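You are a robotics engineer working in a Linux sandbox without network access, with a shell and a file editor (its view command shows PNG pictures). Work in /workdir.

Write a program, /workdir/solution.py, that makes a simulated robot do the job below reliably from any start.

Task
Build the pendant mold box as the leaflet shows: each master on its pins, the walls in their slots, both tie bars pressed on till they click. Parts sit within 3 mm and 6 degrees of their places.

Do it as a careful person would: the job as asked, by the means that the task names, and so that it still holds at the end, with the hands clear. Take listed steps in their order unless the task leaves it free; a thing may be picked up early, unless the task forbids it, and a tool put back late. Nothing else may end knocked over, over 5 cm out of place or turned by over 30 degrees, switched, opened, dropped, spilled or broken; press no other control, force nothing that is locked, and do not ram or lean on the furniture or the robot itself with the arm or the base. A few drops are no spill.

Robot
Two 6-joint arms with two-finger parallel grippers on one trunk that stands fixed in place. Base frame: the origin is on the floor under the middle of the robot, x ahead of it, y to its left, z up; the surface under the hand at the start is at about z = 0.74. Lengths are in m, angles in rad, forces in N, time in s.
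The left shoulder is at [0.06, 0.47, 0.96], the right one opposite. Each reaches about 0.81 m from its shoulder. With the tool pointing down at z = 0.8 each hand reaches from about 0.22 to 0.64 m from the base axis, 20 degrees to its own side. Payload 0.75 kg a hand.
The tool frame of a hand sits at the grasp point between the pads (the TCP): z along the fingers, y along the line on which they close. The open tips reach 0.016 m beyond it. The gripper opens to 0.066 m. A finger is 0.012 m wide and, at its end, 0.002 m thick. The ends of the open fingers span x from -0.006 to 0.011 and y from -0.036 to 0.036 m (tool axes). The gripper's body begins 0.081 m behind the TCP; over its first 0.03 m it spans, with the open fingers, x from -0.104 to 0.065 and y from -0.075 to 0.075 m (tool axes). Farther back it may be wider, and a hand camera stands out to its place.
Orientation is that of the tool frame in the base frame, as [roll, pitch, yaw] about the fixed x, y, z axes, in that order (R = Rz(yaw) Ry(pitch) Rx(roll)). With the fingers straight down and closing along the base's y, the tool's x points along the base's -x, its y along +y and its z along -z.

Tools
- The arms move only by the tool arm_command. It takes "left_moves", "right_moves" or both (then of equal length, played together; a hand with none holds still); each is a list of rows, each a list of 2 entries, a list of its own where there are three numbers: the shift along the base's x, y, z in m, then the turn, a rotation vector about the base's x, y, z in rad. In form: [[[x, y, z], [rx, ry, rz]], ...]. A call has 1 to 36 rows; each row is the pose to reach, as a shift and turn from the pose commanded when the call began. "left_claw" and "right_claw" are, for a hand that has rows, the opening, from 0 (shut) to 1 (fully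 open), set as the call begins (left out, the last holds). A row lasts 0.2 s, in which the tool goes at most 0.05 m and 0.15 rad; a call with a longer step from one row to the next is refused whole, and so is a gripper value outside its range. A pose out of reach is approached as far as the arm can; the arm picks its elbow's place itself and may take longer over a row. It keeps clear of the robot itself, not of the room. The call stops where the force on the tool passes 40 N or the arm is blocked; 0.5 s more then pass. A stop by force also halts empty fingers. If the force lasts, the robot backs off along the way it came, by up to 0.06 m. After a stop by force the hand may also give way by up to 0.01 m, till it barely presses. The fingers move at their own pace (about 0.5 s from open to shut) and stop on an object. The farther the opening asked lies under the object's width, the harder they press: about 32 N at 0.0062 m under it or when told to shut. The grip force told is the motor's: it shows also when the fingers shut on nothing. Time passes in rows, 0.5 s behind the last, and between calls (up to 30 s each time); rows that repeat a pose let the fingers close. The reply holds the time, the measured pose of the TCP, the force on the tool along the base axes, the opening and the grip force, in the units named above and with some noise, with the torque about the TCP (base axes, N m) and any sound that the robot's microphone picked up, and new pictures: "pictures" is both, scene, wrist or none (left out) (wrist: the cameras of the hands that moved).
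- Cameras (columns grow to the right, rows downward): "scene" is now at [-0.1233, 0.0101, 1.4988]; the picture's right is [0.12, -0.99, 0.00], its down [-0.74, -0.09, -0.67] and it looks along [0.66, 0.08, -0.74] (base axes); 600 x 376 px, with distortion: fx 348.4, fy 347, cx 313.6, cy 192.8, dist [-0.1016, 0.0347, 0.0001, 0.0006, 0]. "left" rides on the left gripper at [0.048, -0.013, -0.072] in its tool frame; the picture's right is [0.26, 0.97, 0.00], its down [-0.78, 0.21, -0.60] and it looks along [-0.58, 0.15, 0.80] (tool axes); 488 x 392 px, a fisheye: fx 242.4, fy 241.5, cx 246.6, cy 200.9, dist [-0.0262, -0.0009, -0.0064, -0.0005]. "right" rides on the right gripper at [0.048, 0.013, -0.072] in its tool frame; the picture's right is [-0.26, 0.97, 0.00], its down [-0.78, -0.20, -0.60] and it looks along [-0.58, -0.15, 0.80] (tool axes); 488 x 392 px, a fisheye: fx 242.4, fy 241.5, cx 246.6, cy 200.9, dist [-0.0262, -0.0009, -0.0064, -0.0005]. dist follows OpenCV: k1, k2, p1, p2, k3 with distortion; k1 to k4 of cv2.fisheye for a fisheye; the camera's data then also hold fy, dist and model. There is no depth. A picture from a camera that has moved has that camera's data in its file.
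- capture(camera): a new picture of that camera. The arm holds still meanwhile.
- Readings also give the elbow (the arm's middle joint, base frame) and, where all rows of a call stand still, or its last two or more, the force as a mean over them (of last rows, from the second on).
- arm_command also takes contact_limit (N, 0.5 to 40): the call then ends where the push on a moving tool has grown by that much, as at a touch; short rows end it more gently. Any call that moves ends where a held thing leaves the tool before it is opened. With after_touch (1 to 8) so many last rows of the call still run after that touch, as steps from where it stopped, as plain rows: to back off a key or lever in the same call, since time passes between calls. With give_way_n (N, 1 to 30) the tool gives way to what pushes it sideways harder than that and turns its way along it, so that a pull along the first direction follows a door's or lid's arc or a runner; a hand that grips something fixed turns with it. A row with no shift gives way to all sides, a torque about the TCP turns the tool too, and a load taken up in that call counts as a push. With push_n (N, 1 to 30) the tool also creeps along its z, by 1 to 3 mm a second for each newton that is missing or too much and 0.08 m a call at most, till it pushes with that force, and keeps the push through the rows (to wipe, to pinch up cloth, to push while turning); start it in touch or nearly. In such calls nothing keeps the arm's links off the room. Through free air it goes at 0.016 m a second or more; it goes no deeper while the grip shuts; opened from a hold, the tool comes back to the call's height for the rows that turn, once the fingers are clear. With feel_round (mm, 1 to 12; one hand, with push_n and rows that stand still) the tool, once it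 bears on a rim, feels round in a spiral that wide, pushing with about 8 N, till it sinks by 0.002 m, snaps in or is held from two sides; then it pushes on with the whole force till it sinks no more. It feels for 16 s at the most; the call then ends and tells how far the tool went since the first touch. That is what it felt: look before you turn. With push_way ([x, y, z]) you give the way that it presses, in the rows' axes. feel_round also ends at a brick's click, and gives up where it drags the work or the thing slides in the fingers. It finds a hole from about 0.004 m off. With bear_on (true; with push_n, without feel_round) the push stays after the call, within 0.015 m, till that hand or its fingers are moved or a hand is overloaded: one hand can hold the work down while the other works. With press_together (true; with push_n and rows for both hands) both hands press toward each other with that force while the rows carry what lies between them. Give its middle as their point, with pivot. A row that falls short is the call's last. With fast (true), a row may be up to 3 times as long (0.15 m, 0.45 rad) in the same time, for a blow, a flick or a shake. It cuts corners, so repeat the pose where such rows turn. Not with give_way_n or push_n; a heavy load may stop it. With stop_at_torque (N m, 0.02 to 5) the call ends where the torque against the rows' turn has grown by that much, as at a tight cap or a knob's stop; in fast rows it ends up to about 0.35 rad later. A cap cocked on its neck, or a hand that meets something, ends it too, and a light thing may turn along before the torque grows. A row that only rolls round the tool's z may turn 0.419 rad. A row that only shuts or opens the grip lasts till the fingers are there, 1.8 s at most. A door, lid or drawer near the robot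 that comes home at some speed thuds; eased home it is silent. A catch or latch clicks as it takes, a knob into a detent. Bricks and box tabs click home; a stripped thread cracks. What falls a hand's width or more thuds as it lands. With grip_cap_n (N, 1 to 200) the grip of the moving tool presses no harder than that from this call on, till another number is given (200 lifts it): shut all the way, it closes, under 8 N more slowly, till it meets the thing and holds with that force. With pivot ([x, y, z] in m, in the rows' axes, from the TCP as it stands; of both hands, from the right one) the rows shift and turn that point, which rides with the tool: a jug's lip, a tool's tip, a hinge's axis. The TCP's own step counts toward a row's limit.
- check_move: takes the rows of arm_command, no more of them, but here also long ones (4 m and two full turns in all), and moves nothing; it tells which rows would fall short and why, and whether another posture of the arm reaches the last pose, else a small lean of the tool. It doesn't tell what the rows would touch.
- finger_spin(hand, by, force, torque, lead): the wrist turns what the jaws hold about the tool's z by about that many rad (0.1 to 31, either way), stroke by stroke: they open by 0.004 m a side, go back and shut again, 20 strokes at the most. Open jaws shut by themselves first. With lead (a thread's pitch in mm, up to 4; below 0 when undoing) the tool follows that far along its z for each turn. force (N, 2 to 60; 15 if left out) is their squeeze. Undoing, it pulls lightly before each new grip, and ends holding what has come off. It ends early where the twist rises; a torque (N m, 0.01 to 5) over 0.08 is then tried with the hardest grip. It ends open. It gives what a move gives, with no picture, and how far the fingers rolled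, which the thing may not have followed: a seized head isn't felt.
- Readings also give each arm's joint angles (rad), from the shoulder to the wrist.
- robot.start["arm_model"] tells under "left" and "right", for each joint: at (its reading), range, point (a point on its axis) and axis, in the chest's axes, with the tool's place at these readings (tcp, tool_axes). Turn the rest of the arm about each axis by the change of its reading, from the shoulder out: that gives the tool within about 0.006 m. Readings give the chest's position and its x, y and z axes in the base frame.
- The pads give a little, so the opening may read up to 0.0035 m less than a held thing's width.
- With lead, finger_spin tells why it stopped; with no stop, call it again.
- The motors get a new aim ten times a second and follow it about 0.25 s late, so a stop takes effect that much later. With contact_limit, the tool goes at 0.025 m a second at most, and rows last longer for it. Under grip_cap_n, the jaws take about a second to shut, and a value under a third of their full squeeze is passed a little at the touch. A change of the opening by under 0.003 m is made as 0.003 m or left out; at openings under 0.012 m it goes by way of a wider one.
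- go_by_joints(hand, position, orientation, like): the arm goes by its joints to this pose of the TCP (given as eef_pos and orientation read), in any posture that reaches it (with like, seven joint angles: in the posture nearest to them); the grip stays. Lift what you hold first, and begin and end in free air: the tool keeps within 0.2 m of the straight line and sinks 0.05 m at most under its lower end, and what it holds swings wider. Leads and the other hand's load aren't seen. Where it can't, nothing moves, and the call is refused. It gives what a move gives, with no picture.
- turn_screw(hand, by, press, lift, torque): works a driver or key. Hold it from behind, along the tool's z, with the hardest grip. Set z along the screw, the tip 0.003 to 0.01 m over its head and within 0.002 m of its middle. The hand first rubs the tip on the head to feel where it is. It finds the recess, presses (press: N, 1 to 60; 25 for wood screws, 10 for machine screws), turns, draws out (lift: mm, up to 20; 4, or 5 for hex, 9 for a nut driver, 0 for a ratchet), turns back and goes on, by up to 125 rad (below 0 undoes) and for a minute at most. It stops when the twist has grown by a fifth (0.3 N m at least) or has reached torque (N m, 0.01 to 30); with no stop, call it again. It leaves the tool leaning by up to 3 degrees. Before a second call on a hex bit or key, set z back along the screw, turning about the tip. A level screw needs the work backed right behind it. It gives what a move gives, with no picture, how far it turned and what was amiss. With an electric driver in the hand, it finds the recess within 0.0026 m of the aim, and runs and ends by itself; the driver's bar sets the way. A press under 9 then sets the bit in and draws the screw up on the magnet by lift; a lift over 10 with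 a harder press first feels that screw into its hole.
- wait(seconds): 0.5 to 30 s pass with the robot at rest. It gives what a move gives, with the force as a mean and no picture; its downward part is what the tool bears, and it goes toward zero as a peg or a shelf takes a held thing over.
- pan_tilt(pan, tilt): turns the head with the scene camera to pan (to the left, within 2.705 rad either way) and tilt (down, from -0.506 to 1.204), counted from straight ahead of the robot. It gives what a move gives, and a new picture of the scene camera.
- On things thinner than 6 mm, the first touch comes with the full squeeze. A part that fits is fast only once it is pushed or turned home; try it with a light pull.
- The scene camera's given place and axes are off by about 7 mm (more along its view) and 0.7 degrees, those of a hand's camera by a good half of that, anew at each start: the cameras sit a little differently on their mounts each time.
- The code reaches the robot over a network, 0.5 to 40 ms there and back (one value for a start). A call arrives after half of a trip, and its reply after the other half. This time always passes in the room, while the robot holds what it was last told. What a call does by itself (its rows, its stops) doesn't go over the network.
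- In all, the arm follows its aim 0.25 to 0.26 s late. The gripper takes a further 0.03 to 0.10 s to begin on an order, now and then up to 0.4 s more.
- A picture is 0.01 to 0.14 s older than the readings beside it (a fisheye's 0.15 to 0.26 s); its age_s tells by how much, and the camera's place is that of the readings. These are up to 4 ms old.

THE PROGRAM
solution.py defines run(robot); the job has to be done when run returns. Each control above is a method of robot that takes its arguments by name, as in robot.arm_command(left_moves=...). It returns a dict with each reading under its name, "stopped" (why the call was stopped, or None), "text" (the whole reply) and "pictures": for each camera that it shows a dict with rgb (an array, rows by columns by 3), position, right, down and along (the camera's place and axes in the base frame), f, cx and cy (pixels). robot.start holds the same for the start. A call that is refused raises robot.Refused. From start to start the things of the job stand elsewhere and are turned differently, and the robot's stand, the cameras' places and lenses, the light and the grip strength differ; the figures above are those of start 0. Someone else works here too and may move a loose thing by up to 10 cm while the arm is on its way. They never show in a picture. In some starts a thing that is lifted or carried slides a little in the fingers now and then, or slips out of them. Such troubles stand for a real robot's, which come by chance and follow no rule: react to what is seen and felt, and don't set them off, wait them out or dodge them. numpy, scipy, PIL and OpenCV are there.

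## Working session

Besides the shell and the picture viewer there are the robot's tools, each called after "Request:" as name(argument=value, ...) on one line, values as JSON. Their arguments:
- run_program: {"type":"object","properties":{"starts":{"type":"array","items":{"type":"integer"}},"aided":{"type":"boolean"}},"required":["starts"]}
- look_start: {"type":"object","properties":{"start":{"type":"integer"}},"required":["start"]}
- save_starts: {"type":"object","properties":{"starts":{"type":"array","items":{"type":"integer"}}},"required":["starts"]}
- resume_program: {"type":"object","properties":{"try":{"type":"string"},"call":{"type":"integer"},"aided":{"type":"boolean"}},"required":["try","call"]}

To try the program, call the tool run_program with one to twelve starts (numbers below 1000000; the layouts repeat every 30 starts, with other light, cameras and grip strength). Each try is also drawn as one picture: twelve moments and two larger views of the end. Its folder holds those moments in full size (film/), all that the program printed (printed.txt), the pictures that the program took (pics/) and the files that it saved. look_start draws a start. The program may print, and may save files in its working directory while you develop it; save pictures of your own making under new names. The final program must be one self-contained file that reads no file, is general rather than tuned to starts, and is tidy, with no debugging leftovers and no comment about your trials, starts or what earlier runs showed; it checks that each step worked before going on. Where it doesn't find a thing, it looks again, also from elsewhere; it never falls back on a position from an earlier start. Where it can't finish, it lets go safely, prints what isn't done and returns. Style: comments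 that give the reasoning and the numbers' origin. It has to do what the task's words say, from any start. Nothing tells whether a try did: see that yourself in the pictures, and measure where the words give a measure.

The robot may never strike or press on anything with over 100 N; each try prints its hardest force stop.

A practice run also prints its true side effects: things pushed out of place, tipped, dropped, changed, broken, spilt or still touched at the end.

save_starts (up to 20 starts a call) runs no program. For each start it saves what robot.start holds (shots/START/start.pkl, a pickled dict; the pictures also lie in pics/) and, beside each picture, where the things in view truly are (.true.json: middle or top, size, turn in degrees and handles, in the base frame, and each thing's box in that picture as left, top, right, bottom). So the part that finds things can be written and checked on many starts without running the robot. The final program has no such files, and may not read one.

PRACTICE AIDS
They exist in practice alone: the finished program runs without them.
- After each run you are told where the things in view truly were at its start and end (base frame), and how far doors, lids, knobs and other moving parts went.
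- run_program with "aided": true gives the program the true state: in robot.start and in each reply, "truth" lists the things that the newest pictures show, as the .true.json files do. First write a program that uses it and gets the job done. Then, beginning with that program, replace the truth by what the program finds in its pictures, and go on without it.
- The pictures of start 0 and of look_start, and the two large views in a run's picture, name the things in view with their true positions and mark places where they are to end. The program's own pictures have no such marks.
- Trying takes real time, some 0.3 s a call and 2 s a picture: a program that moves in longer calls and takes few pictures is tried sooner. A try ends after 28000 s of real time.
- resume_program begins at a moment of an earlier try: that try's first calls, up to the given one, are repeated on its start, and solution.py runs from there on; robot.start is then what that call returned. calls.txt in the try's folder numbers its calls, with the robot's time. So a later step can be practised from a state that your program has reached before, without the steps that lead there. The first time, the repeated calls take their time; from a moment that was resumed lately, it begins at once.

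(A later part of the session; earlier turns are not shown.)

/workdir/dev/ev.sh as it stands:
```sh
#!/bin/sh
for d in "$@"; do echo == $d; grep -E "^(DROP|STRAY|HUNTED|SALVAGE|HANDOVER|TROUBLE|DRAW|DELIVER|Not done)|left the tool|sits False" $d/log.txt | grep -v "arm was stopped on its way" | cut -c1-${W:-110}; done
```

View /workdir/runs/028_start254/film.png

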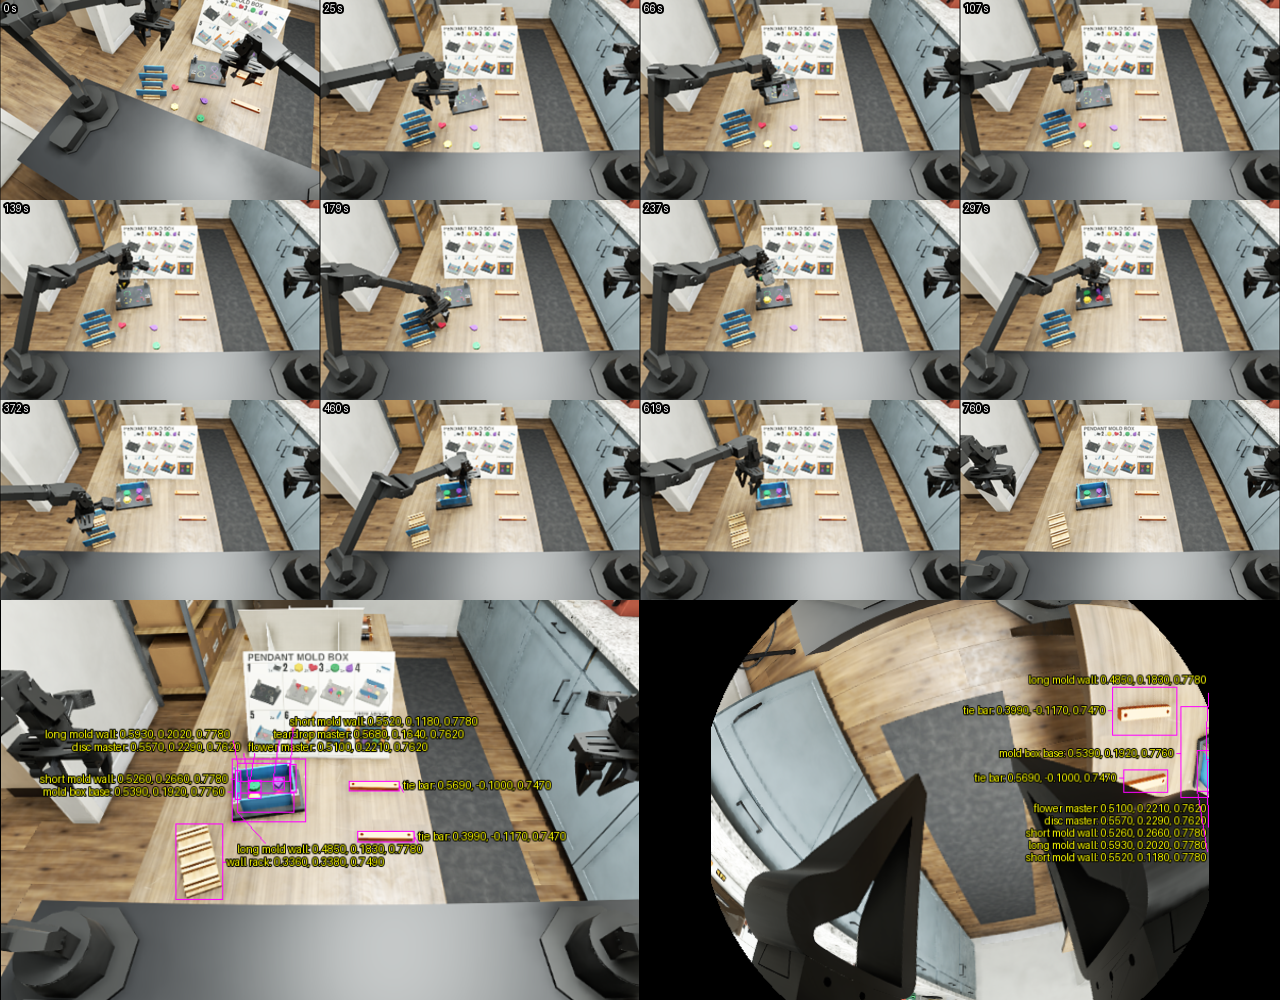

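```bash
cd /workdir && dev/ev.sh runs/028_* | head -60; cat src/2_vision.py
```

```text
== runs/028_start228
== runs/028_start240
TROUBLE[16] the base has been moved
== runs/028_start241
== runs/028_start244
TROUBLE[20] the tie bar was not where it was expected
HUNTED L8 tie bar [316. 146. 740.] rpy[0. 0. 4.] False
   [32] stopped in row 7 (left hand): the held thing left the tool; the commanded pose is now the measured one
   [428] stopped in row 8 (left hand): the held thing left the tool; the commanded pose is now the measured on
== runs/028_start246
   [172] heard: thud / stopped in row 15 (right hand): the held thing left the tool; the commanded pose is now
   [405] stopped in row 8 (left hand): the held thing left the tool; the commanded pose is now the measured on
== runs/028_start247
== runs/028_start251
TROUBLE[347] the tie bar has been moved
== runs/028_start252
TROUBLE[21] the flower master has been moved
== runs/028_start254
TROUBLE[18] the base was not where it was expected
HUNTED L8 base [579. 159. 756.] rpy[  0.   0. 103.] False
TROUBLE[292] the tie bar was not where it was expected
TROUBLE[300] the tie bar was not where it was expected
TROUBLE[307] the tie bar was not where it was expected
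TROUBLE-X ValueError('cannot reshape array of size 0 into shape (321,461,3)')   File "solution.py", line 1140,
TROUBLE-X ValueError('cannot reshape array of size 0 into shape (321,461,3)')   File "solution.py", line 1140,
TROUBLE-X ValueError('cannot reshape array of size 0 into shape (321,461,3)')   File "solution.py", line 1140,
TROUBLE-X ValueError('cannot reshape array of size 0 into shape (321,461,3)')   File "solution.py", line 1140,
TROUBLE-X ValueError('cannot reshape array of size 0 into shape (321,461,3)')   File "solution.py", line 1140,
TROUBLE-X ValueError('cannot reshape array of size 0 into shape (321,461,3)')   File "solution.py", line 1140,
TROUBLE-X ValueError('cannot reshape array of size 0 into shape (321,461,3)')   File "solution.py", line 1140,
TROUBLE-X ValueError('cannot reshape array of size 0 into shape (321,461,3)')   File "solution.py", line 1140,
TROUBLE-X ValueError('cannot reshape array of size 0 into shape (321,461,3)')   File "solution.py", line 1140,
TROUBLE-X ValueError('cannot reshape array of size 0 into shape (321,461,3)')   File "solution.py", line 1140,
TROUBLE-X ValueError('cannot reshape array of size 0 into shape (321,461,3)')   File "solution.py", line 1140,
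TROUBLE-X ValueError('cannot reshape array of size 0 into shape (321,461,3)')   File "solution.py", line 1140,
TROUBLE-X ValueError('cannot reshape array of size 0 into shape (321,461,3)')   File "solution.py", line 1140,
Not done: the tie bar is not in its place; the tie bar is not in its place. The last trouble: cannot reshape a
== runs/028_start255
== runs/028_start256
== runs/028_start258
# ---------------------------------------------------------------- pictures and edge fitting

class Picture:
    """One picture with its lens; points are given in the camera's frame."""

    def __init__(self, data):
        self.rgb = np.ascontiguousarray(data["rgb"][..., :3])
        self.smooth = cv2.GaussianBlur(self.rgb.astype(np.float32), (0, 0), 0.6)
        self.focal = np.array([data["f"], data.get("fy", data["f"])])
        self.centre = np.array([data["cx"], data["cy"]])
        self.dist = np.asarray(data["dist"], float)
        self.fisheye = data["model"] == "fisheye"
        u, _, v = np.linalg.svd(np.c_[data["right"], data["down"], data["along"]])
        self.pose = pose(u @ v, data["position"])
        self.blocked = np.zeros(self.rgb.shape[:2], np.uint8)
        if self.fisheye:  # the image circle ends about 60 degrees off the axis
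            rows, cols = np.indices(self.blocked.shape)
            off = np.hypot(cols - self.centre[0], rows - self.centre[1]) / self.focal[0]
            self.blocked[off > 0.99] = 1
        self.blocked[:3] = self.blocked[-3:] = self.blocked[:, :3] = self.blocked[:, -3:] = 1
        self._tensor = None

    def project(self, X):
        k = self.dist
        if self.fisheye:
            r = np.hypot(X[..., 0], X[..., 1]) + 1e-12
            theta = np.minimum(np.arctan2(r, X[..., 2]), 1.4)
            t2 = theta * theta
            m = X[..., :2] * (theta * (1 + t2 * (k[0] + t2 * (k[1] + t2 * (k[2] + t2 * k[3])))) / r)[..., None]
        else:
            m = X[..., :2] / np.maximum(X[..., 2:], 1e-3)
            r2 = np.minimum((m * m).sum(-1, keepdims=True), 2.0)
            m = m * (1 + r2 * (k[0] + r2 * (k[1] + r2 * k[4])))
        return m * self.focal + self.centre

    def free(self, uv):
        col = np.clip(np.round(uv[..., 0]), 0, self.blocked.shape[1] - 1).astype(int)
        row = np.clip(np.round(uv[..., 1]), 0, self.blocked.shape[0] - 1).astype(int)
        return self.blocked[row, col] == 0

    def tinted(self, hue):
        """A copy that shows only how much of this hue (degrees) there is."""
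        other = copy.copy(self)
        tint = self.smooth @ np.float32(np.cos((hue - np.array([0, 120, 240])) * DEG))
        other.smooth, other._tensor = np.dstack([np.maximum(tint, 0)] * 2), None
        return other

    def without(self, solids):
        """A copy in which the outlines of these solids, given with their poses, are blanked out."""
        other = copy.copy(self)
        other.blocked = self.blocked.copy()
        for solid, T in solids:
            X = apply(T, solid.points)
            uv = self.project((X[:, None] + X).reshape(-1, 3))  # with the edges' middles, as the lens bends them
            cv2.polylines(other.blocked, [cv2.convexHull(np.int32(uv.round()))], True, 1, 5)
        return other

    def tensor(self):
        """Colour structure tensor (xx, xy, yy), which gives the edge strength in any direction."""
        if self._tensor is None:
            soft = cv2.GaussianBlur(self.smooth, (0, 0), 0.8)
            gx, gy = (cv2.Sobel(soft, cv2.CV_32F, a, 1 - a) / 8 for a in (1, 0))
            self._tensor = np.dstack([(gx * gx).sum(2), (gx * gy).sum(2), (gy * gy).sum(2)])
        return self._tensor


def sample(image, uv):
    """Bilinear look-up at uv (rows x columns x 2)."""
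    return cv2.remap(image, uv.astype(np.float32), None, cv2.INTER_LINEAR, borderMode=cv2.BORDER_REPLICATE)


def hidden(X, screens, margin):
    """Which points (camera frame) lie behind one of the screens, given as (solid, pose) pairs."""
    result = np.zeros(len(X), bool)
    for solid, T in screens:
        back = inv(T)
        result |= solid.hides(back[:3, 3], apply(back, X), margin)
    return result


def visible_edges(picture, T, edges, solids, screens):
    """The edges of a model at T that neither its own solids (with poses in its frame) nor the screens hide."""
    X = apply(T, edges.point)
    keep = picture.free(picture.project(X)) & ((unit(X) * (edges.face @ T[:3, :3].T)).sum(1) < -0.04)
    edges, X = edges[keep], X[keep]
    return edges[~hidden(X, [(solid, T @ S) for solid, S in solids], -0.6 * MM) & ~hidden(X, screens, 1.2 * MM)]


def project_edges(picture, T, edges):
    """Places of the edge points in the picture, outward normals there, and pixels per metre along them."""
    X = apply(T, edges.point)
    uv = picture.project(X)
    along = unit(picture.project(X + 1e-4 * edges.along @ T[:3, :3].T) - uv)
    normal = np.c_[-along[:, 1], along[:, 0]]
    gain = ((picture.project(X + 1e-4 * edges.out @ T[:3, :3].T) - uv) * normal).sum(1) * 1e4
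    return uv, normal * np.where(gain < 0, -1, 1)[:, None], np.abs(gain)


def measure_edges(picture, uv, normal, gain, kind, reach):
    """Looks along each normal for its edge or drawn line; gives offsets in pixels and which were found."""
    # The filter for a drawn line (2 mm wide) follows its size in the picture.
    step = np.where(kind == LINE, np.clip(gain * 0.3 * MM, 0.45, 1.0), 0.5)
    half = int(reach / 0.45) + 7
    s = step[:, None] * np.arange(-half, half + 1)
    profile = sample(picture.smooth, uv[:, None] + normal[:, None] * s[..., None])
    slope = gaussian_filter1d(profile, 1.2, axis=1, order=1) * 2
    rise = slope.sum(2) / np.sqrt(3)
    vivid = gaussian_filter1d(profile.mean(2) + 0.5 * np.ptp(profile, axis=2), 1.3, axis=1)
    flanks = np.roll(vivid, 5, 1), np.roll(vivid, -5, 1)
    line = np.where(vivid > np.maximum(*flanks) + 3, vivid - (flanks[0] + flanks[1]) / 2, 0) / 2
    response = np.choose(kind[:, None], [norm(slope), rise, line])
    before, after = np.roll(response, 1, 1), np.roll(response, -1, 1)
    peak = (response >= before) & (response > after) & (response > 4.5) & (np.abs(s) <= reach)
    # A clear edge near the expected place beats a stronger one farther off.
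    merit = np.where(peak, np.sqrt(np.clip(response, 0, 60)) * np.exp(-(s / reach) ** 2), 0)
    at = np.arange(len(uv)), merit.argmax(1)
    fine = 0.5 * (before[at] - after[at]) / (before[at] - 2 * response[at] + after[at] - 1e-9)
    return s[at] + step * np.clip(fine, -1, 1), peak[at]


class Fit:
    """A fitted pose (camera from model), its information matrix, and the share of the edges that agree.

    `share` goes by the edges' weights, `plain` by their number.
    """

    def __init__(self, T, info=0.0, share=0.0, plain=0.0):
        self.T, self.info, self.share, self.plain = T, info, share, plain


def fit_edges(picture, T, visible, prior, reaches=(5, 3, 2, 1.5), prior_pose=None):
    """Robust Gauss-Newton fit of a pose; visible(T) gives the edges to use, prior is about prior_pose."""
    prior_pose = T if prior_pose is None else prior_pose
    for reach in reaches:
        edges = visible(T)
        if len(edges) < 8:
            return Fit(T)
        uv, normal, gain = project_edges(picture, T, edges)
        offset, found = measure_edges(picture, uv, normal, gain, edges.kind, reach)
        target = uv + normal * offset[:, None]
        scale = max(0.35, reach / 5)
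        # Bright faces swell by about a quarter pixel; that is solved for too, or it would pass for nearness.
        swell = np.array([1.0, -1.0, 0.0])[edges.kind]
        for _ in range(4):
            X = apply(T, edges.point)
            uv = picture.project(X)
            J = np.stack([((picture.project(X + 1e-5 * T[:3, k]) - uv) * normal).sum(1) * 1e5 for k in range(3)], 1)
            J = np.c_[J, np.cross(edges.point, J)]
            error = ((target - uv) * normal).sum(1)
            # Neighbouring points err together, so each counts as if it were good to 0.6 pixels only.
            weight = found * edges.weight / (1 + (error / scale) ** 2) / 0.6 ** 2
            pull = weight * swell / (weight @ swell ** 2 + 0.25 ** -2)
            weighted = J * weight[:, None] - np.outer(pull, (weight * swell) @ J)
            info = J.T @ weighted
            T = T @ from_vector(np.linalg.solve(
                info + prior, weighted.T @ error - prior @ to_vector(inv(prior_pose) @ T)))
    good = found & (np.abs(error) < np.maximum(0.8, 0.35 * MM * gain))  # bevels blur an edge by so much
    return Fit(T, info, np.average(good, weights=edges.weight), good.mean())


def search_edges(picture, T, edges, trials):
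    """Scores trial offsets (x, y, z, yaw in the model's frame) by the edge strength under the model."""
    scores = []
    for part in np.array_split(trials, len(trials) // 1500 + 1):
        c, s = np.cos(part[:, 3:]), np.sin(part[:, 3:])

        def placed(P):
            X = np.stack([c * P[:, 0] - s * P[:, 1], s * P[:, 0] + c * P[:, 1], P[:, 2] + 0 * c], -1)
            return picture.project(apply(T, X + part[:, None, :3]))

        uv = placed(edges.point)
        d = unit(placed(edges.point + 1e-4 * edges.along) - uv)
        t = sample(picture.tensor(), uv)
        across = t[..., 0] * d[..., 1] ** 2 - 2 * t[..., 1] * d[..., 0] * d[..., 1] + t[..., 2] * d[..., 0] ** 2
        strength = np.sqrt(np.maximum(across, 0)) - np.sqrt(np.maximum(t[..., 0] + t[..., 2] - across, 0))
        # Capped, so that many agreeing points count for more than a few strong ones.
        strength = np.where(picture.free(uv), np.clip(strength / 14, -0.3, 1), 0.2)
        scores.append(np.average(strength, axis=1, weights=edges.weight))
    return np.concatenate(scores)


def sweep(picture, T, edges, cover, count):
    """The best poses near T on a grid 1.5 pixels fine that takes in 2.5 standard deviations."""
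    edges = edges[::len(edges) // 130 + 1]
    eye, radius = inv(T)[:3, 3], norm(edges.point[:, :2]).max()
    distance = norm(eye - edges.point.mean(0))
    ray = unit(eye - edges.point.mean(0))
    step = 1.5 * distance / picture.focal[0]
    # A change of height is tried along the line of sight, where it only changes the size.
    mix = np.array([[1, 0, ray[0], 0], [0, 1, ray[1], 0], [0, 0, ray[2], 0], [0, 0, 0, 1]])
    back = np.linalg.pinv(mix) @ np.eye(6)[[0, 1, 2, 5]]
    halves = 2.5 * np.sqrt(np.diag(back @ cover @ back.T))
    steps = step * np.array([1, 1, distance / radius, 1 / radius])
    steps *= max(np.prod(2 * halves / steps + 1) / 20000, 1) ** 0.25
    trials = grid(*map(span, halves, steps))
    scores = search_edges(picture, T, edges, trials @ mix.T)
    for _ in range(count):
        best = trials[scores.argmax()]
        yield T @ flat(*mix @ best)
        scores[(np.abs(trials - best) / steps).max(1) < 1.5] = -1


def locate(picture, T, cover, edges, solids, screens, start=None, hue=None):
    """Fits a shape that is expected at T with this covariance; if it isn't right there, sweeps for it.

    A wide sweep goes by the shape's hue, as it would otherwise catch on the background.
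    """
    def visible(at):
        return visible_edges(picture, at, edges, solids, screens)

    prior = np.linalg.inv(cover)
    fit = fit_edges(picture, T if start is None else start, visible, prior, prior_pose=T)
    if fit.share < 0.88 and len(visible(T)) >= 8:
        wide = hue is not None
        for guess in sweep(picture.tinted(hue) if wide else picture, T, visible(T), cover, 6 if wide else 3):
            fit = max(fit, fit_edges(picture, guess, visible, prior, (3, 2, 1.5, 1.5), T), key=lambda f: f.share)
            if fit.share > 0.88 or fit.share < 0.45 and not wide:  # settled, or nothing like it
                break
    return fit


def model_error(picture, T, model):
    """Covariance of what even a good fit is off by, from shadows, glare and bevels: a part of a pixel."""
    distance = norm(T[:3, 3])
    pixel, ray = distance / picture.focal[0], T[:3, :3].T @ T[:3, 3] / distance
    cover = np.diag([0.1 * MM + 0.15 * pixel] * 3 + [0.1 * DEG + 0.4 * pixel / model.radius] * 3) ** 2
    cover[:3, :3] += np.outer(ray, ray) * (0.25 * distance * pixel / model.radius) ** 2
    return cover


def hue_fits(picture, T, model, screens):
    """Whether a part at T shows its hue. Glare turns level tops almost white, and then they can't tell."""
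    ring = contour(model.outline, 0, step=4 * MM).point * 0.8
    X = apply(T, ring + (0, 0, model.height - 3 * MM if model in WALLS else model.height))
    uv = picture.project(X[~hidden(X, screens, 2 * MM)])
    uv = uv[picture.free(uv)]
    if len(uv) < 5:
        return True
    hue, saturation, value = cv2.cvtColor(sample(picture.smooth, uv[None]), cv2.COLOR_RGB2HSV)[0].T
    pale = saturation < (0.1 if model in FALLEN.values() else 0.22)  # a bare rectangle could be a piece of table
    grey = (saturation < 0.3) & (value < 150)
    return np.mean(((np.abs(wrap((hue - model.hue) * DEG)) < 40 * DEG) | pale) & ~grey) > 0.7


def likely_poses(picture, planes, edges, yaws, half, pixel):
    """Where level edges match best, in a box of this half size on any of some planes: scores and poses.

    The picture is laid flat on each plane, at the edges' height. An edge is written as its strength
    times exp(2i * direction), so that one correlation for each yaw scores every place.
    """
    xs, ys = span(half[0], pixel), span(half[1], pixel)
    points, fields = grid(xs, ys, edges.point[:1, 2]).reshape(len(xs), len(ys), 3), []
    for plane in planes:
        uv = picture.project(apply(plane, points))
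        gx, gy = np.gradient(cv2.GaussianBlur(sample(picture.smooth, uv), (0, 0), 0.8), axis=(0, 1))
        field = ((gx + 1j * gy) ** 2).sum(2)
        strength = np.sqrt(np.abs(field)) + 1e-6
        fields.append(field / strength ** 2 * np.minimum(strength / 12, 1) * picture.free(uv))
    shape = [fft.next_fast_len(n + int(norm(edges.point[:, :2]).max() / pixel)) for n in points.shape[:2]]
    spectra = fft.fft2(np.complex64(fields), shape)
    best, best_yaw = np.zeros((2, len(planes), len(xs), len(ys)), np.float32)
    for yaw in yaws:
        turned = edges.moved(turn(2, yaw))
        template = np.zeros(shape, np.complex64)
        np.add.at(template, tuple(np.round(turned.point[:, :2] / pixel).astype(int).T),
                  (turned.along[:, 1] - 1j * turned.along[:, 0]) ** 2 / len(edges))
        score = fft.ifft2(spectra * fft.fft2(template).conj()).real[:, :len(xs), :len(ys)]
        best_yaw[score > best] = yaw
        best = np.maximum(best, score)
    peaks = np.argwhere((best == [cv2.dilate(layer, np.ones((11, 11))) for layer in best]) & (best > 0.25))
    return [(best[k, i, j], planes[k] @ flat(xs[i], ys[j], 0, best_yaw[k, i, j])) for k, i, j in peaks]


def slopes(steepest, step=15 * DEG):
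    """Turns that tilt a level plane every way, about a step apart."""
    result = []
    for tilt in np.arange(0, steepest + step / 2, step):
        for way in np.linspace(0, 2 * np.pi, int(2 * np.pi * np.sin(tilt) / step) + 1, endpoint=False):
            result.append(turn(2, way) @ turn(1, tilt) @ turn(2, -way))
    return result
```

```bash
cd /workdir && cat src/4_map.py
```

```text
# ---------------------------------------------------------------- the map of the table

class Thing:
    """One thing of the job: loose on the table, or carried at its seat by the base, the rack or a hand.

    Its model is that of its kind, unless it has fallen on its side.
    """

    def __init__(self, model, slots):
        self.kind, self.model, self.slots = model, model, slots
        self.known, self.askew, self.carrier, self.seat = False, False, None, None
        self.spot = None  # where to look for it first, once it has gone missing


class View:
    """A picture, the eye that took it, and the things that it has confirmed."""

    def __init__(self, data, eye):
        self.picture, self.eye, self.seen = Picture(data), eye, set()


class Map:
    """One Kalman filter over the errors of both arms and the head and the pose of every thing.

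    Each sighting corrects the arm as well as the thing, so that right after a look the hand's pose
    and the poses of the things near it agree, whatever the motors read.
    """

    ARM_ERROR = np.array([15, 15, 15, 30, 30, 45]) * 1e-3  # joint readings: 2 to 6 degrees at the tool
    TABLE_BOX = (0.45, 0.03), (0.32, 0.46)  # centre and half size of all that the hands can reach

    def __init__(self, robot):
        self.robot = robot
        models = [LEAFLET, BASE, RACK, *MASTERS, BAR, BAR] + [model for model, _ in RACK_SEATS]
        self.things = [Thing(model, 18 + 6 * k + np.arange(6)) for k, model in enumerate(models)]
        self.leaflet, self.base, self.rack = self.things[:3]
        for wall_thing, (_, seat) in zip(self.things[-4:], RACK_SEATS):
            wall_thing.carrier, wall_thing.seat = self.rack, seat
        self.x = np.zeros(18 + 6 * len(models))
        self.P = np.zeros((len(self.x),) * 2)
        self.P[:18, :18] = np.diag(np.r_[self.ARM_ERROR, self.ARM_ERROR, 0.007, 0.007, 0.012, [0.7 * DEG] * 3] ** 2)
        self.left, self.right = (Arm(robot, name, self.x[k:k + 6], k + np.arange(6)) for name, k in zip(HANDS, (0, 6)))
        self.head = Head(self.x[12:18], 12 + np.arange(6))
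        for arm in (self.left, self.right):
            arm.calibrate(robot.start["pictures"][arm.name])

    def pose(self, thing):
        if thing.carrier is None:
            x, y, z, roll, pitch, yaw = self.x[thing.slots]
            return flat(x, y, z, yaw) @ turn(1, pitch) @ turn(0, roll)
        return (thing.carrier.tool() if isinstance(thing.carrier, Arm) else self.pose(thing.carrier)) @ thing.seat

    def put(self, eye, thing, T, mm, deg, askew=False):
        """Forgets what was known of a thing: by this eye's reckoning it now lies loose about here.

        Unless it is askew it rests flat on the table, which fixes its height, roll and pitch.
        """
        thing.known, thing.askew, thing.carrier = True, askew, None
        free = np.array([1, 1, askew, askew, askew, 1], bool)
        self.x[thing.slots] = np.where(free, np.r_[T[:3, 3], Rotation.from_matrix(T[:3, :3]).as_euler("xyz")],
                                       (0, 0, thing.model.rest, 0, 0, 0))
        self.P[thing.slots] = self.P[:, thing.slots] = 0
        self.P[thing.slots, thing.slots] = free / np.diag(spread(mm, deg))
        # It shares that eye's errors.
        H, share = self.expect(eye, thing)[1], np.eye(len(self.x))
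        share[np.ix_(thing.slots[free], eye.slots)] = -np.linalg.pinv(H[:, thing.slots[free]]) @ H[:, eye.slots]
        self.P = share @ self.P @ share.T

    def lose(self, thing):
        """Gives a thing up as missing; on the bare table a wall will lie on its side."""
        if thing.carrier or not thing.askew:  # a find askew may have been a false one
            thing.spot = self.pose(thing)[:2, 3]
        thing.known, thing.carrier = False, None
        thing.model = FALLEN[thing.kind] if thing.kind in WALLS else thing.kind

    def loose(self):
        return [thing for thing in self.things if thing.carrier is None]

    def load(self, carrier):
        return [thing for thing in self.things if thing.carrier is carrier]

    def missing(self):
        return [thing for thing in self.loose() if not thing.known]

    def shape(self, thing):
        """Edges and solids of a thing with all that it carries; edges that the load covers are left out."""
        edges, solids = [thing.model.edges], [(solid, np.eye(4)) for solid in thing.model.solids]
        for part in self.load(thing):
            edges[0] = edges[0][part.model.solids[0].distance(apply(inv(part.seat), edges[0].point)) > 2.5 * MM]
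            edges.append(part.model.edges.moved(part.seat))
            solids.append((part.model.solids[0], part.seat))
        return join(edges), solids

    def solids(self, *without):
        """All that stands on the table, as (solid, pose) pairs."""
        result = []
        for thing in self.loose():
            if thing.known:
                result += [(solid, self.pose(part)) for part in [thing] + self.load(thing) if part not in without
                           for solid in part.model.solids]
        return result

    def screens(self, eye, thing):
        """What may hide a thing from an eye, in the camera's frame."""
        result = self.solids(thing, *self.load(thing)) + [PLATFORM]
        for arm in (self.left, self.right):
            result += fingers(arm.tool(), arm.gap + 3 * MM * bool(arm.held))  # a grip reads too narrow
            if arm.held not in (None, thing):
                result.append((arm.held.model.solids[0], self.pose(arm.held)))
        back = inv(eye.camera())
        return [(solid, back @ T) for solid, T in result]

    def expect(self, eye, thing):
        """A thing's pose in the camera's frame, and how that depends on the state."""
        T = inv(eye.camera()) @ self.pose(thing)
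        H = np.zeros((6, len(self.x)))
        for k in {*eye.slots, *(thing.carrier or thing).slots}:
            self.x[k] += 1e-5
            H[:, k] = to_vector(inv(eye.camera() @ T) @ self.pose(thing)) * 1e5
            self.x[k] -= 1e-5
        return T, H

    def observe(self, view, thing, start=None):
        """Fits a thing where it is expected and learns from it. Gives None if too little of it is in view."""
        edges, solids = self.shape(thing)
        T, H = self.expect(view.eye, thing)
        screens = self.screens(view.eye, thing)
        if len(visible_edges(view.picture, T, edges, solids, screens)) < np.clip(0.2 * len(edges), 30, 200):
            return None
        for tries in (1, 2, 3):
            cover = H @ self.P @ H.T + model_error(view.picture, T, thing.model)
            fit = locate(view.picture, T, cover, edges, solids, screens, start)
            moved, prior = to_vector(inv(T) @ fit.T), np.linalg.inv(cover)
            surprising = moved @ prior @ moved > 25  # one in 3000 by chance
            if fit.share < (0.5 if thing in (self.base, self.rack) else 0.62) + 0.14 * tries * surprising:
                return False
            if not surprising:
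                break
            # A good fit in an odd place: the thing has been nudged, or the arm reads worse than usual.
            self.P[thing.slots, thing.slots] += np.array([norm(moved[:2]), norm(moved[:2]), 0, 0, 0, moved[5]]) ** 2
            self.P[view.eye.slots, view.eye.slots] += (2e-3 * 3 ** tries) ** 2
            start = fit.T
        else:
            return False
        gain = self.P @ H.T @ prior
        self.x += gain @ moved
        self.P -= gain @ (cover - np.linalg.inv(fit.info + prior)) @ gain.T
        view.seen.add(thing)
        return True

    def observe_held(self, view):
        """Fits the part in the hand that took the picture.

        It is as it was, or has swung about the line on which the pads close, or has slid between
        them; each bolder account has to fit clearly better.
        """
        arm, part = view.eye, view.eye.held
        down = -arm.tool()[2]
        pads = shift(PAD_X, 0, TIP - 5 * MM) @ turn(1, np.arctan2(down[0], down[2])) @ turn(0, np.pi / 2)  # y is down
        screens, still, swinging = self.screens(arm, part), np.eye(4), spread(0.3, [0.3, 0.3, 6])
        if part.model in WALLS:  # seen edge-on, and deep enough in the fingers to slide far
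            bolder = [(still, swinging, 0.1, None)] + [
                (flat(0, slide, 0, swing), spread([2.5, 3, 0.5], [1, 1, 4]), 0.16, part.model.hue)
                for slide, swing in grid([6 * MM, 17 * MM], span(14 * DEG, 14 * DEG))]
        else:
            bolder = [(still, swinging, 0.15, None), (still, spread([3, 3, 0.5], [2, 4, 8]), 0.25, None)]
        merit, best = 0.42, None
        for moved, leeway, penalty, hue in [(still, arm.leeway, 0, None)] + bolder:
            if merit < 0.95 - penalty:
                seat = moved @ inv(pads) @ part.seat
                fit = locate(view.picture, inv(arm.mount) @ pads, np.linalg.inv(leeway),
                             close_up(part.model).moved(seat), [(part.model.solids[0], seat)], screens, hue=hue)
                if (fit.share + fit.plain) / 2 - penalty > merit:
                    merit, best = (fit.share + fit.plain) / 2 - penalty, arm.mount @ fit.T @ seat
        if best is not None:
            part.seat, arm.leeway = best, spread(0.15, 0.15)
            view.seen.add(part)

    def sits(self, view, part):
        """Whether the picture agrees with a part being in its seat; on top of pins or pegs it would be 7 mm off."""
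        T, screens, (edges, solids) = self.expect(view.eye, part)[0], self.screens(view.eye, part), self.shape(part)
        if len(visible_edges(view.picture, T, edges, solids, screens)) < 25:
            return True
        fit = locate(view.picture, T, np.linalg.inv(spread(1.0, [1, 1, 2])), edges, solids, screens)
        top = contour(part.model.outline, part.model.height).point
        return fit.share > 0.5 and norm(apply(inv(T) @ fit.T, top) - top).max() < 4.5 * MM

    def candidates(self, view, thing):
        """Good fits of a thing's model anywhere flat on the table, each as merit, fit and thing."""
        model, picture, (centre, half) = thing.model, view.picture, self.TABLE_BOX
        edges, solids = self.shape(thing)
        screens, level = self.screens(view.eye, thing), top_edges(model, edges)
        # The base's outline looks the same both ways round; the drawn lines decide in the fit.
        ways = (0, np.pi) if thing is self.base else (0,)
        yaws = model.yaws(5 * MM, len(ways))
        if thing is self.leaflet:
            yaws, centre, half = span(30 * DEG, 1.5 * DEG) - np.pi / 2, (0.65, 0), (0.17, 0.35)  # behind, facing us
        loose = 8 if view.eye is self.head else 3
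        # Only its holes tell how a flower or a disc is turned, and they are too fine for the first search.
        cover = np.linalg.inv(spread([25 if thing is self.leaflet else loose, loose, 8],
                                     [1.5, 1.5, 40 if model in MASTERS else 2]))
        small, table = model.hue is not None, inv(view.eye.camera()) @ shift(*centre, model.rest)
        likely = sorted(likely_poses(picture, [table], level, yaws, half, 2 * MM), key=lambda entry: -entry[0])
        for T in (T @ turn(2, way) for _, T in likely[:12] for way in ways):
            shown = len(visible_edges(picture, T, level, solids, screens)) / len(level)
            if shown < (0.7 if small else 0.5) or small and norm(T[:3, 3]) > 0.46:  # farther off, masters look alike
                continue
            fit = locate(picture, T, cover, edges, solids, screens)
            coloured = [(model, np.eye(4))] * small + [(part.model, part.seat) for part in self.load(thing)]
            if fit.share > (0.84 if small else 0.68) and all(
                    hue_fits(picture, fit.T @ seat, part, screens) for part, seat in coloured):
                yield fit.share + 0.1 * shown, fit, thing

    def find(self, view, things):
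        """Looks for things flat on the table; where two models fit the same spot, the better one takes it."""
        fits = [entry for thing in things for entry in self.candidates(view, thing)]
        for _, fit, thing in sorted(fits, key=lambda entry: -entry[0]):
            T = view.eye.camera() @ fit.T
            if thing not in view.seen and not self.taken(thing, T):
                self.put(view.eye, thing, T, 10, 3)
                thing.known = bool(self.observe(view, thing, fit.T))

    def free_seats(self, kind):
        """The empty places for a kind of part on the base and in the rack, as (carrier, seat) pairs."""
        seats = [(self.base, place) for model, place in PLACES if model is kind]
        seats += [(self.rack, slot) for _, slot in RACK_SEATS if kind in WALLS]
        return [(carrier, seat) for carrier, seat in seats
                if all(norm((seat - other.seat)[:3, 3]) > 0.01 for other in self.load(carrier))]

    def strays(self, view, part, model):
        """Good fits of a model near where a part went missing, at any height and slant.

        Each is given as merit, pose, model, and by how many mm it may be off.
        """
        camera, solids, others = view.eye.camera(), [(model.solids[0], np.eye(4))], self.solids(part)
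        back, screens, level = inv(camera), self.screens(view.eye, part), top_edges(model, model.edges)
        alike = [(other.model.solids[0], self.pose(other)) for other in self.things
                 if other.model.hue == model.hue and (other.known or other.carrier)]
        misleading = alike + fingers(view.eye.tool(), view.eye.gap)
        picture = view.picture.without([(solid, back @ T) for solid, T in misleading])
        pixel, likely = 3 * MM if model in FALLEN.values() else 2 * MM, []
        for slope in slopes((30 if model in WALLS else 45) * DEG):
            plane = back @ shift(*part.spot, TABLE + 0.03) @ slope
            if plane[:3, 2] @ unit(plane[:3, 3]) < -0.45:  # not seen too much from the side
                planes = [plane @ shift(z=z) for z in span(0.03 + 0.06 * norm(slope[:2, 2]), 0.012)]
                likely += likely_poses(picture, planes, level, model.yaws(2.5 * pixel), [model.radius + 0.1] * 2, pixel)

        def shown(T):
            """How much of its top would show; nothing if it would be off colour, afloat, or sunk into something."""
            X = apply(camera @ T, model.edges.point[::4])
            if not hue_fits(picture, T, model, screens[-12:]) or X[:, 2].min() < TABLE - 0.01:
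                return 0
            gap = min(X[:, 2].min() - TABLE, *(solid.distance(apply(inv(S), X)).min() for solid, S in others))
            return -0.015 < gap < 0.009 and len(visible_edges(picture, T, level, solids, screens)) / len(level)

        def strength(T):
            edges = visible_edges(picture, T, model.edges, solids, screens)
            return search_edges(picture, T, edges, np.zeros((1, 4)))[0]

        likely = [T for _, T in sorted(likely, key=lambda entry: -entry[0])[:1500] if shown(T) > 0.6]
        guesses = [(T, spread([3, 3, 6], [8, 8, 40 if model in MASTERS else 2]), 0)
                   for T in sorted(likely, key=strength)[-15:]]
        if model in WALLS:  # it may well have dropped into a slot
            guesses += [(back @ self.pose(carrier) @ seat, spread([5, 0.7, 0.7], 0.7), 0.1)
                        for carrier, seat in self.free_seats(model) if carrier in view.seen]
        for T, leeway, bonus in guesses:
            fit = locate(picture, T, np.linalg.inv(leeway), model.edges, solids, screens)
            if fit.share + bonus > 0.77 and shown(fit.T) > 0.6:
                yield fit.share + bonus + 0.1 * shown(fit.T), camera @ fit.T, model, 2 if bonus else 15

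    def find_stray(self, view, part):
        """Looks for a dropped part that may have come to lie on other things, or on its side."""
        models = [model for model in (part.kind, FALLEN.get(part.kind)) if model]
        fits = [entry for model in models for entry in self.strays(view, part, model)]
        if fits:
            _, T, part.model, mm = max(fits, key=lambda entry: entry[0])
            self.put(view.eye, part, T, mm, 0.7 * mm, askew=True)
            if not self.observe(view, part):
                self.lose(part)

    def taken(self, thing, T):
        """Whether something else is known to stand where a thing would be at this pose."""
        core = apply(T, contour(0.6 * thing.model.outline, 1 * MM, step=4 * MM).point)
        return any(solid.distance(apply(inv(S), core)).min() < 0 for solid, S in self.solids(thing, *self.load(thing)))

    def capture(self, eye):
        data = self.robot.capture(camera=eye.name)["pictures"][eye.name]
        if eye is self.head:
            eye.pose = Picture(data).pose
        else:
            # The readings' error changes with the posture, by about 0.4 degrees a joint over one radian.
            self.P[eye.slots, eye.slots] += 7e-3 ** 2 * min(eye.travel, 2) + 1.5e-3 ** 2
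            eye.travel = 0
            if eye.gap > 0.98 * OPENING and len(eye.glances) < 5:
                eye.calibrate(data)
        return View(data, eye)

    def look(self, eye, near=0.33):
        """Takes a picture and brings the map up to date for all that lies near enough to be judged."""
        view = self.capture(eye)
        if eye.held:
            self.observe_held(view)
        for thing in self.loose():
            if thing.known and norm(self.pose(thing)[:3, 3] - eye.camera()[:3, 3]) < near and thing is not self.leaflet:
                if self.observe(view, thing) is False and (thing is not self.rack or self.load(thing)):
                    self.lose(thing)  # someone has moved it
        self.find(view, [thing for thing in self.missing() if thing.model.hue is None])
        # The parts are too small for the head, and the outlines drawn on a base not yet found would pass for them.
        if eye is not self.head and self.base.known:
            self.find(view, [thing for thing in self.missing() if thing.model.hue is not None])
        return view
```

```bash
cd /workdir && grep -n "def top_edges" -A12 src/*.py; awk '/TROUBLE\[292\]/{f=NR} {l[NR]=$0} END{for(i=f-14;i<f+60;i++)print l[i]}' runs/028_start254/log.txt | cut -c1-220
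```

```text
src/1b_parts.py:66:def top_edges(model, edges):
src/1b_parts.py-67-    """The edges that the finder goes by."""
src/1b_parts.py-68-    return edges[(np.abs(edges.point[:, 2] - model.level) < 0.1 * MM) & (edges.kind != LINE)]
src/1b_parts.py-69-
src/1b_parts.py-70-
src/1b_parts.py-71-def close_up(model):
src/1b_parts.py-72-    """The edges to go by in the hand. So near, long edges' bevels pass for distance: ends and holes count most."""
src/1b_parts.py-73-    point, along, out, face, kind, weight = model.edges.fields()
src/1b_parts.py-74-    if model in MASTERS:
src/1b_parts.py-75-        return model.edges
src/1b_parts.py-76-    telling = (np.abs(along[:, 1]) > 0.9) | (kind == DARK)
src/1b_parts.py-77-    return Edges(point, along, out, face, kind, weight * np.where(telling, 1, 0.2))
src/1b_parts.py-78-
  L74[277] l 1.1s seen:ba,sh | held short sh0.83/0.87 d[ 0.  -0.   0.  -0.   0.  -0.1] | base sh0.78 m2 d[ 0.2 -0.1  0.5  0.2  0.  -0.3]
  down[278] [ 0.5 -0.8 27.3 -0.   0.  -0.3] lag0.6 F[-2.  1.  1.] gap4.0
  down[279] [-0.4 -0.5 17.1 -0.1 -0.2 -0.4] lag-0.0 F[0. 0. 0.] gap4.0
  down[280] [ 0.6 -0.5  8.2 -0.1 -0.3 -0.1] lag-0.0 F[-2.  0.  1.] gap4.0
  down[281] [ 0.7 -0.5  6.2 -0.1 -0.3 -0.1] lag-0.0 F[-2.  2.  1.] gap4.0
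  down[282] [-0.3 -0.6  2.8 -0.1  0.1 -0.1] lag0.4 F[-1.  0.  1.] gap4.0
  down[283] [ 0.9 -0.5  1.7 -0.  -0.2 -0.1] lag-0.0 F[-3.  2.  6.] gap4.0
  down[284] [ 1.  -0.6  1.6 -0.  -0.2 -0.1] lag1.2 F[-4.  1. 10.] gap4.0
  borne[284] [ 1.  -0.6  1.6 -0.  -0.2 -0.1] lag0.0 F[-4.  1. 10.] gap4.0
  L75[288] l 0.7s seen:ba | 
  sits True short sh0.84 m0 d[ 0.   0.2 -0.  -0.1  0.1 -0.2]
PICK[288] left tie bar at [ 0.404 -0.118] merit 1.6 lean 35 width 22
  L76[290] l 0.0s seen: | 
  L77[292] l 0.0s seen: | 
TROUBLE[292] the tie bar was not where it was expected
PICK[294] left tie bar at [ 0.404 -0.118] merit 1.6 lean 26 width 22
  L78[297] l 0.0s seen: | 
  L79[300] l 0.0s seen: | 
TROUBLE[300] the tie bar was not where it was expected
PICK[302] right tie bar at [ 0.404 -0.118] merit 8.4 lean 0 width 22
  L80[305] r 0.0s seen: | 
  L81[307] r 0.0s seen: | 
TROUBLE[307] the tie bar was not where it was expected
HUNT[309] base [0.541 0.192]
TROUBLE-X ValueError('cannot reshape array of size 0 into shape (321,461,3)')   File "solution.py", line 1140, in find
    fits = [entry for thing in things for entry in self.candidates(view, thing)]
                                                   ~~~~~~~~~~~~~~~^^^^^^^^^^^^^
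  File "solution.py", line 1127, in candidates
    likely = sorted(likely_poses(picture, [table], level, yaws, half, 2 * MM), key=lambda entry: -entry[0])
                    ~~~~~~~~~~~~^^^^^^^^^^^^^^^^^^^^^^^^^^^^^^^^^^^^^^^^^^^^^
  File "solution.py", line 674, in likely_poses
    points, fields = grid(xs, ys, edges.point[:1, 2]).reshape(len(xs), len(ys), 3), []
                     ~~~~~~~~~~~~~~~~~~~~~~~~~~~~~~~~~~~~~~~~^^^^^^^^^^^^^^^^^^^^^

HUNT[313] base [0.541 0.192]
TROUBLE-X ValueError('cannot reshape array of size 0 into shape (321,461,3)')   File "solution.py", line 1140, in find
    fits = [entry for thing in things for entry in self.candidates(view, thing)]
                                                   ~~~~~~~~~~~~~~~^^^^^^^^^^^^^
  File "solution.py", line 1127, in candidates
    likely = sorted(likely_poses(picture, [table], level, yaws, half, 2 * MM), key=lambda entry: -entry[0])
                    ~~~~~~~~~~~~^^^^^^^^^^^^^^^^^^^^^^^^^^^^^^^^^^^^^^^^^^^^^
  File "solution.py", line 674, in likely_poses
    points, fields = grid(xs, ys, edges.point[:1, 2]).reshape(len(xs), len(ys), 3), []
                     ~~~~~~~~~~~~~~~~~~~~~~~~~~~~~~~~~~~~~~~~^^^^^^^^^^^^^^^^^^^^^

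HUNT[317] base [0.541 0.192]
TROUBLE-X ValueError('cannot reshape array of size 0 into shape (321,461,3)')   File "solution.py", line 1140, in find
    fits = [entry for thing in things for entry in self.candidates(view, thing)]
                                                   ~~~~~~~~~~~~~~~^^^^^^^^^^^^^
  File "solution.py", line 1127, in candidates
    likely = sorted(likely_poses(picture, [table], level, yaws, half, 2 * MM), key=lambda entry: -entry[0])
                    ~~~~~~~~~~~~^^^^^^^^^^^^^^^^^^^^^^^^^^^^^^^^^^^^^^^^^^^^^
  File "solution.py", line 674, in likely_poses
    points, fields = grid(xs, ys, edges.point[:1, 2]).reshape(len(xs), len(ys), 3), []
                     ~~~~~~~~~~~~~~~~~~~~~~~~~~~~~~~~~~~~~~~~^^^^^^^^^^^^^^^^^^^^^

HUNT[320] base [0.541 0.192]
TROUBLE-X ValueError('cannot reshape array of size 0 into shape (321,461,3)')   File "solution.py", line 1140, in find
    fits = [entry for thing in things for entry in self.candidates(view, thing)]
                                                   ~~~~~~~~~~~~~~~^^^^^^^^^^^^^
  File "solution.py", line 1127, in candidates
    likely = sorted(likely_poses(picture, [table], level, yaws, half, 2 * MM), key=lambda entry: -entry[0])
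                    ~~~~~~~~~~~~^^^^^^^^^^^^^^^^^^^^^^^^^^^^^^^^^^^^^^^^^^^^^
  File "solution.py", line 674, in likely_poses
    points, fields = grid(xs, ys, edges.point[:1, 2]).reshape(len(xs), len(ys), 3), []
                     ~~~~~~~~~~~~~~~~~~~~~~~~~~~~~~~~~~~~~~~~^^^^^^^^^^^^^^^^^^^^^

HUNT[323] base [0.541 0.192]
TROUBLE-X ValueError('cannot reshape array of size 0 into shape (321,461,3)')   File "solution.py", line 1140, in find
    fits = [entry for thing in things for entry in self.candidates(view, thing)]
                                                   ~~~~~~~~~~~~~~~^^^^^^^^^^^^^
  File "solution.py", line 1127, in candidates
    likely = sorted(likely_poses(picture, [table], level, yaws, half, 2 * MM), key=lambda entry: -entry[0])
                    ~~~~~~~~~~~~^^^^^^^^^^^^^^^^^^^^^^^^^^^^^^^^^^^^^^^^^^^^^
```

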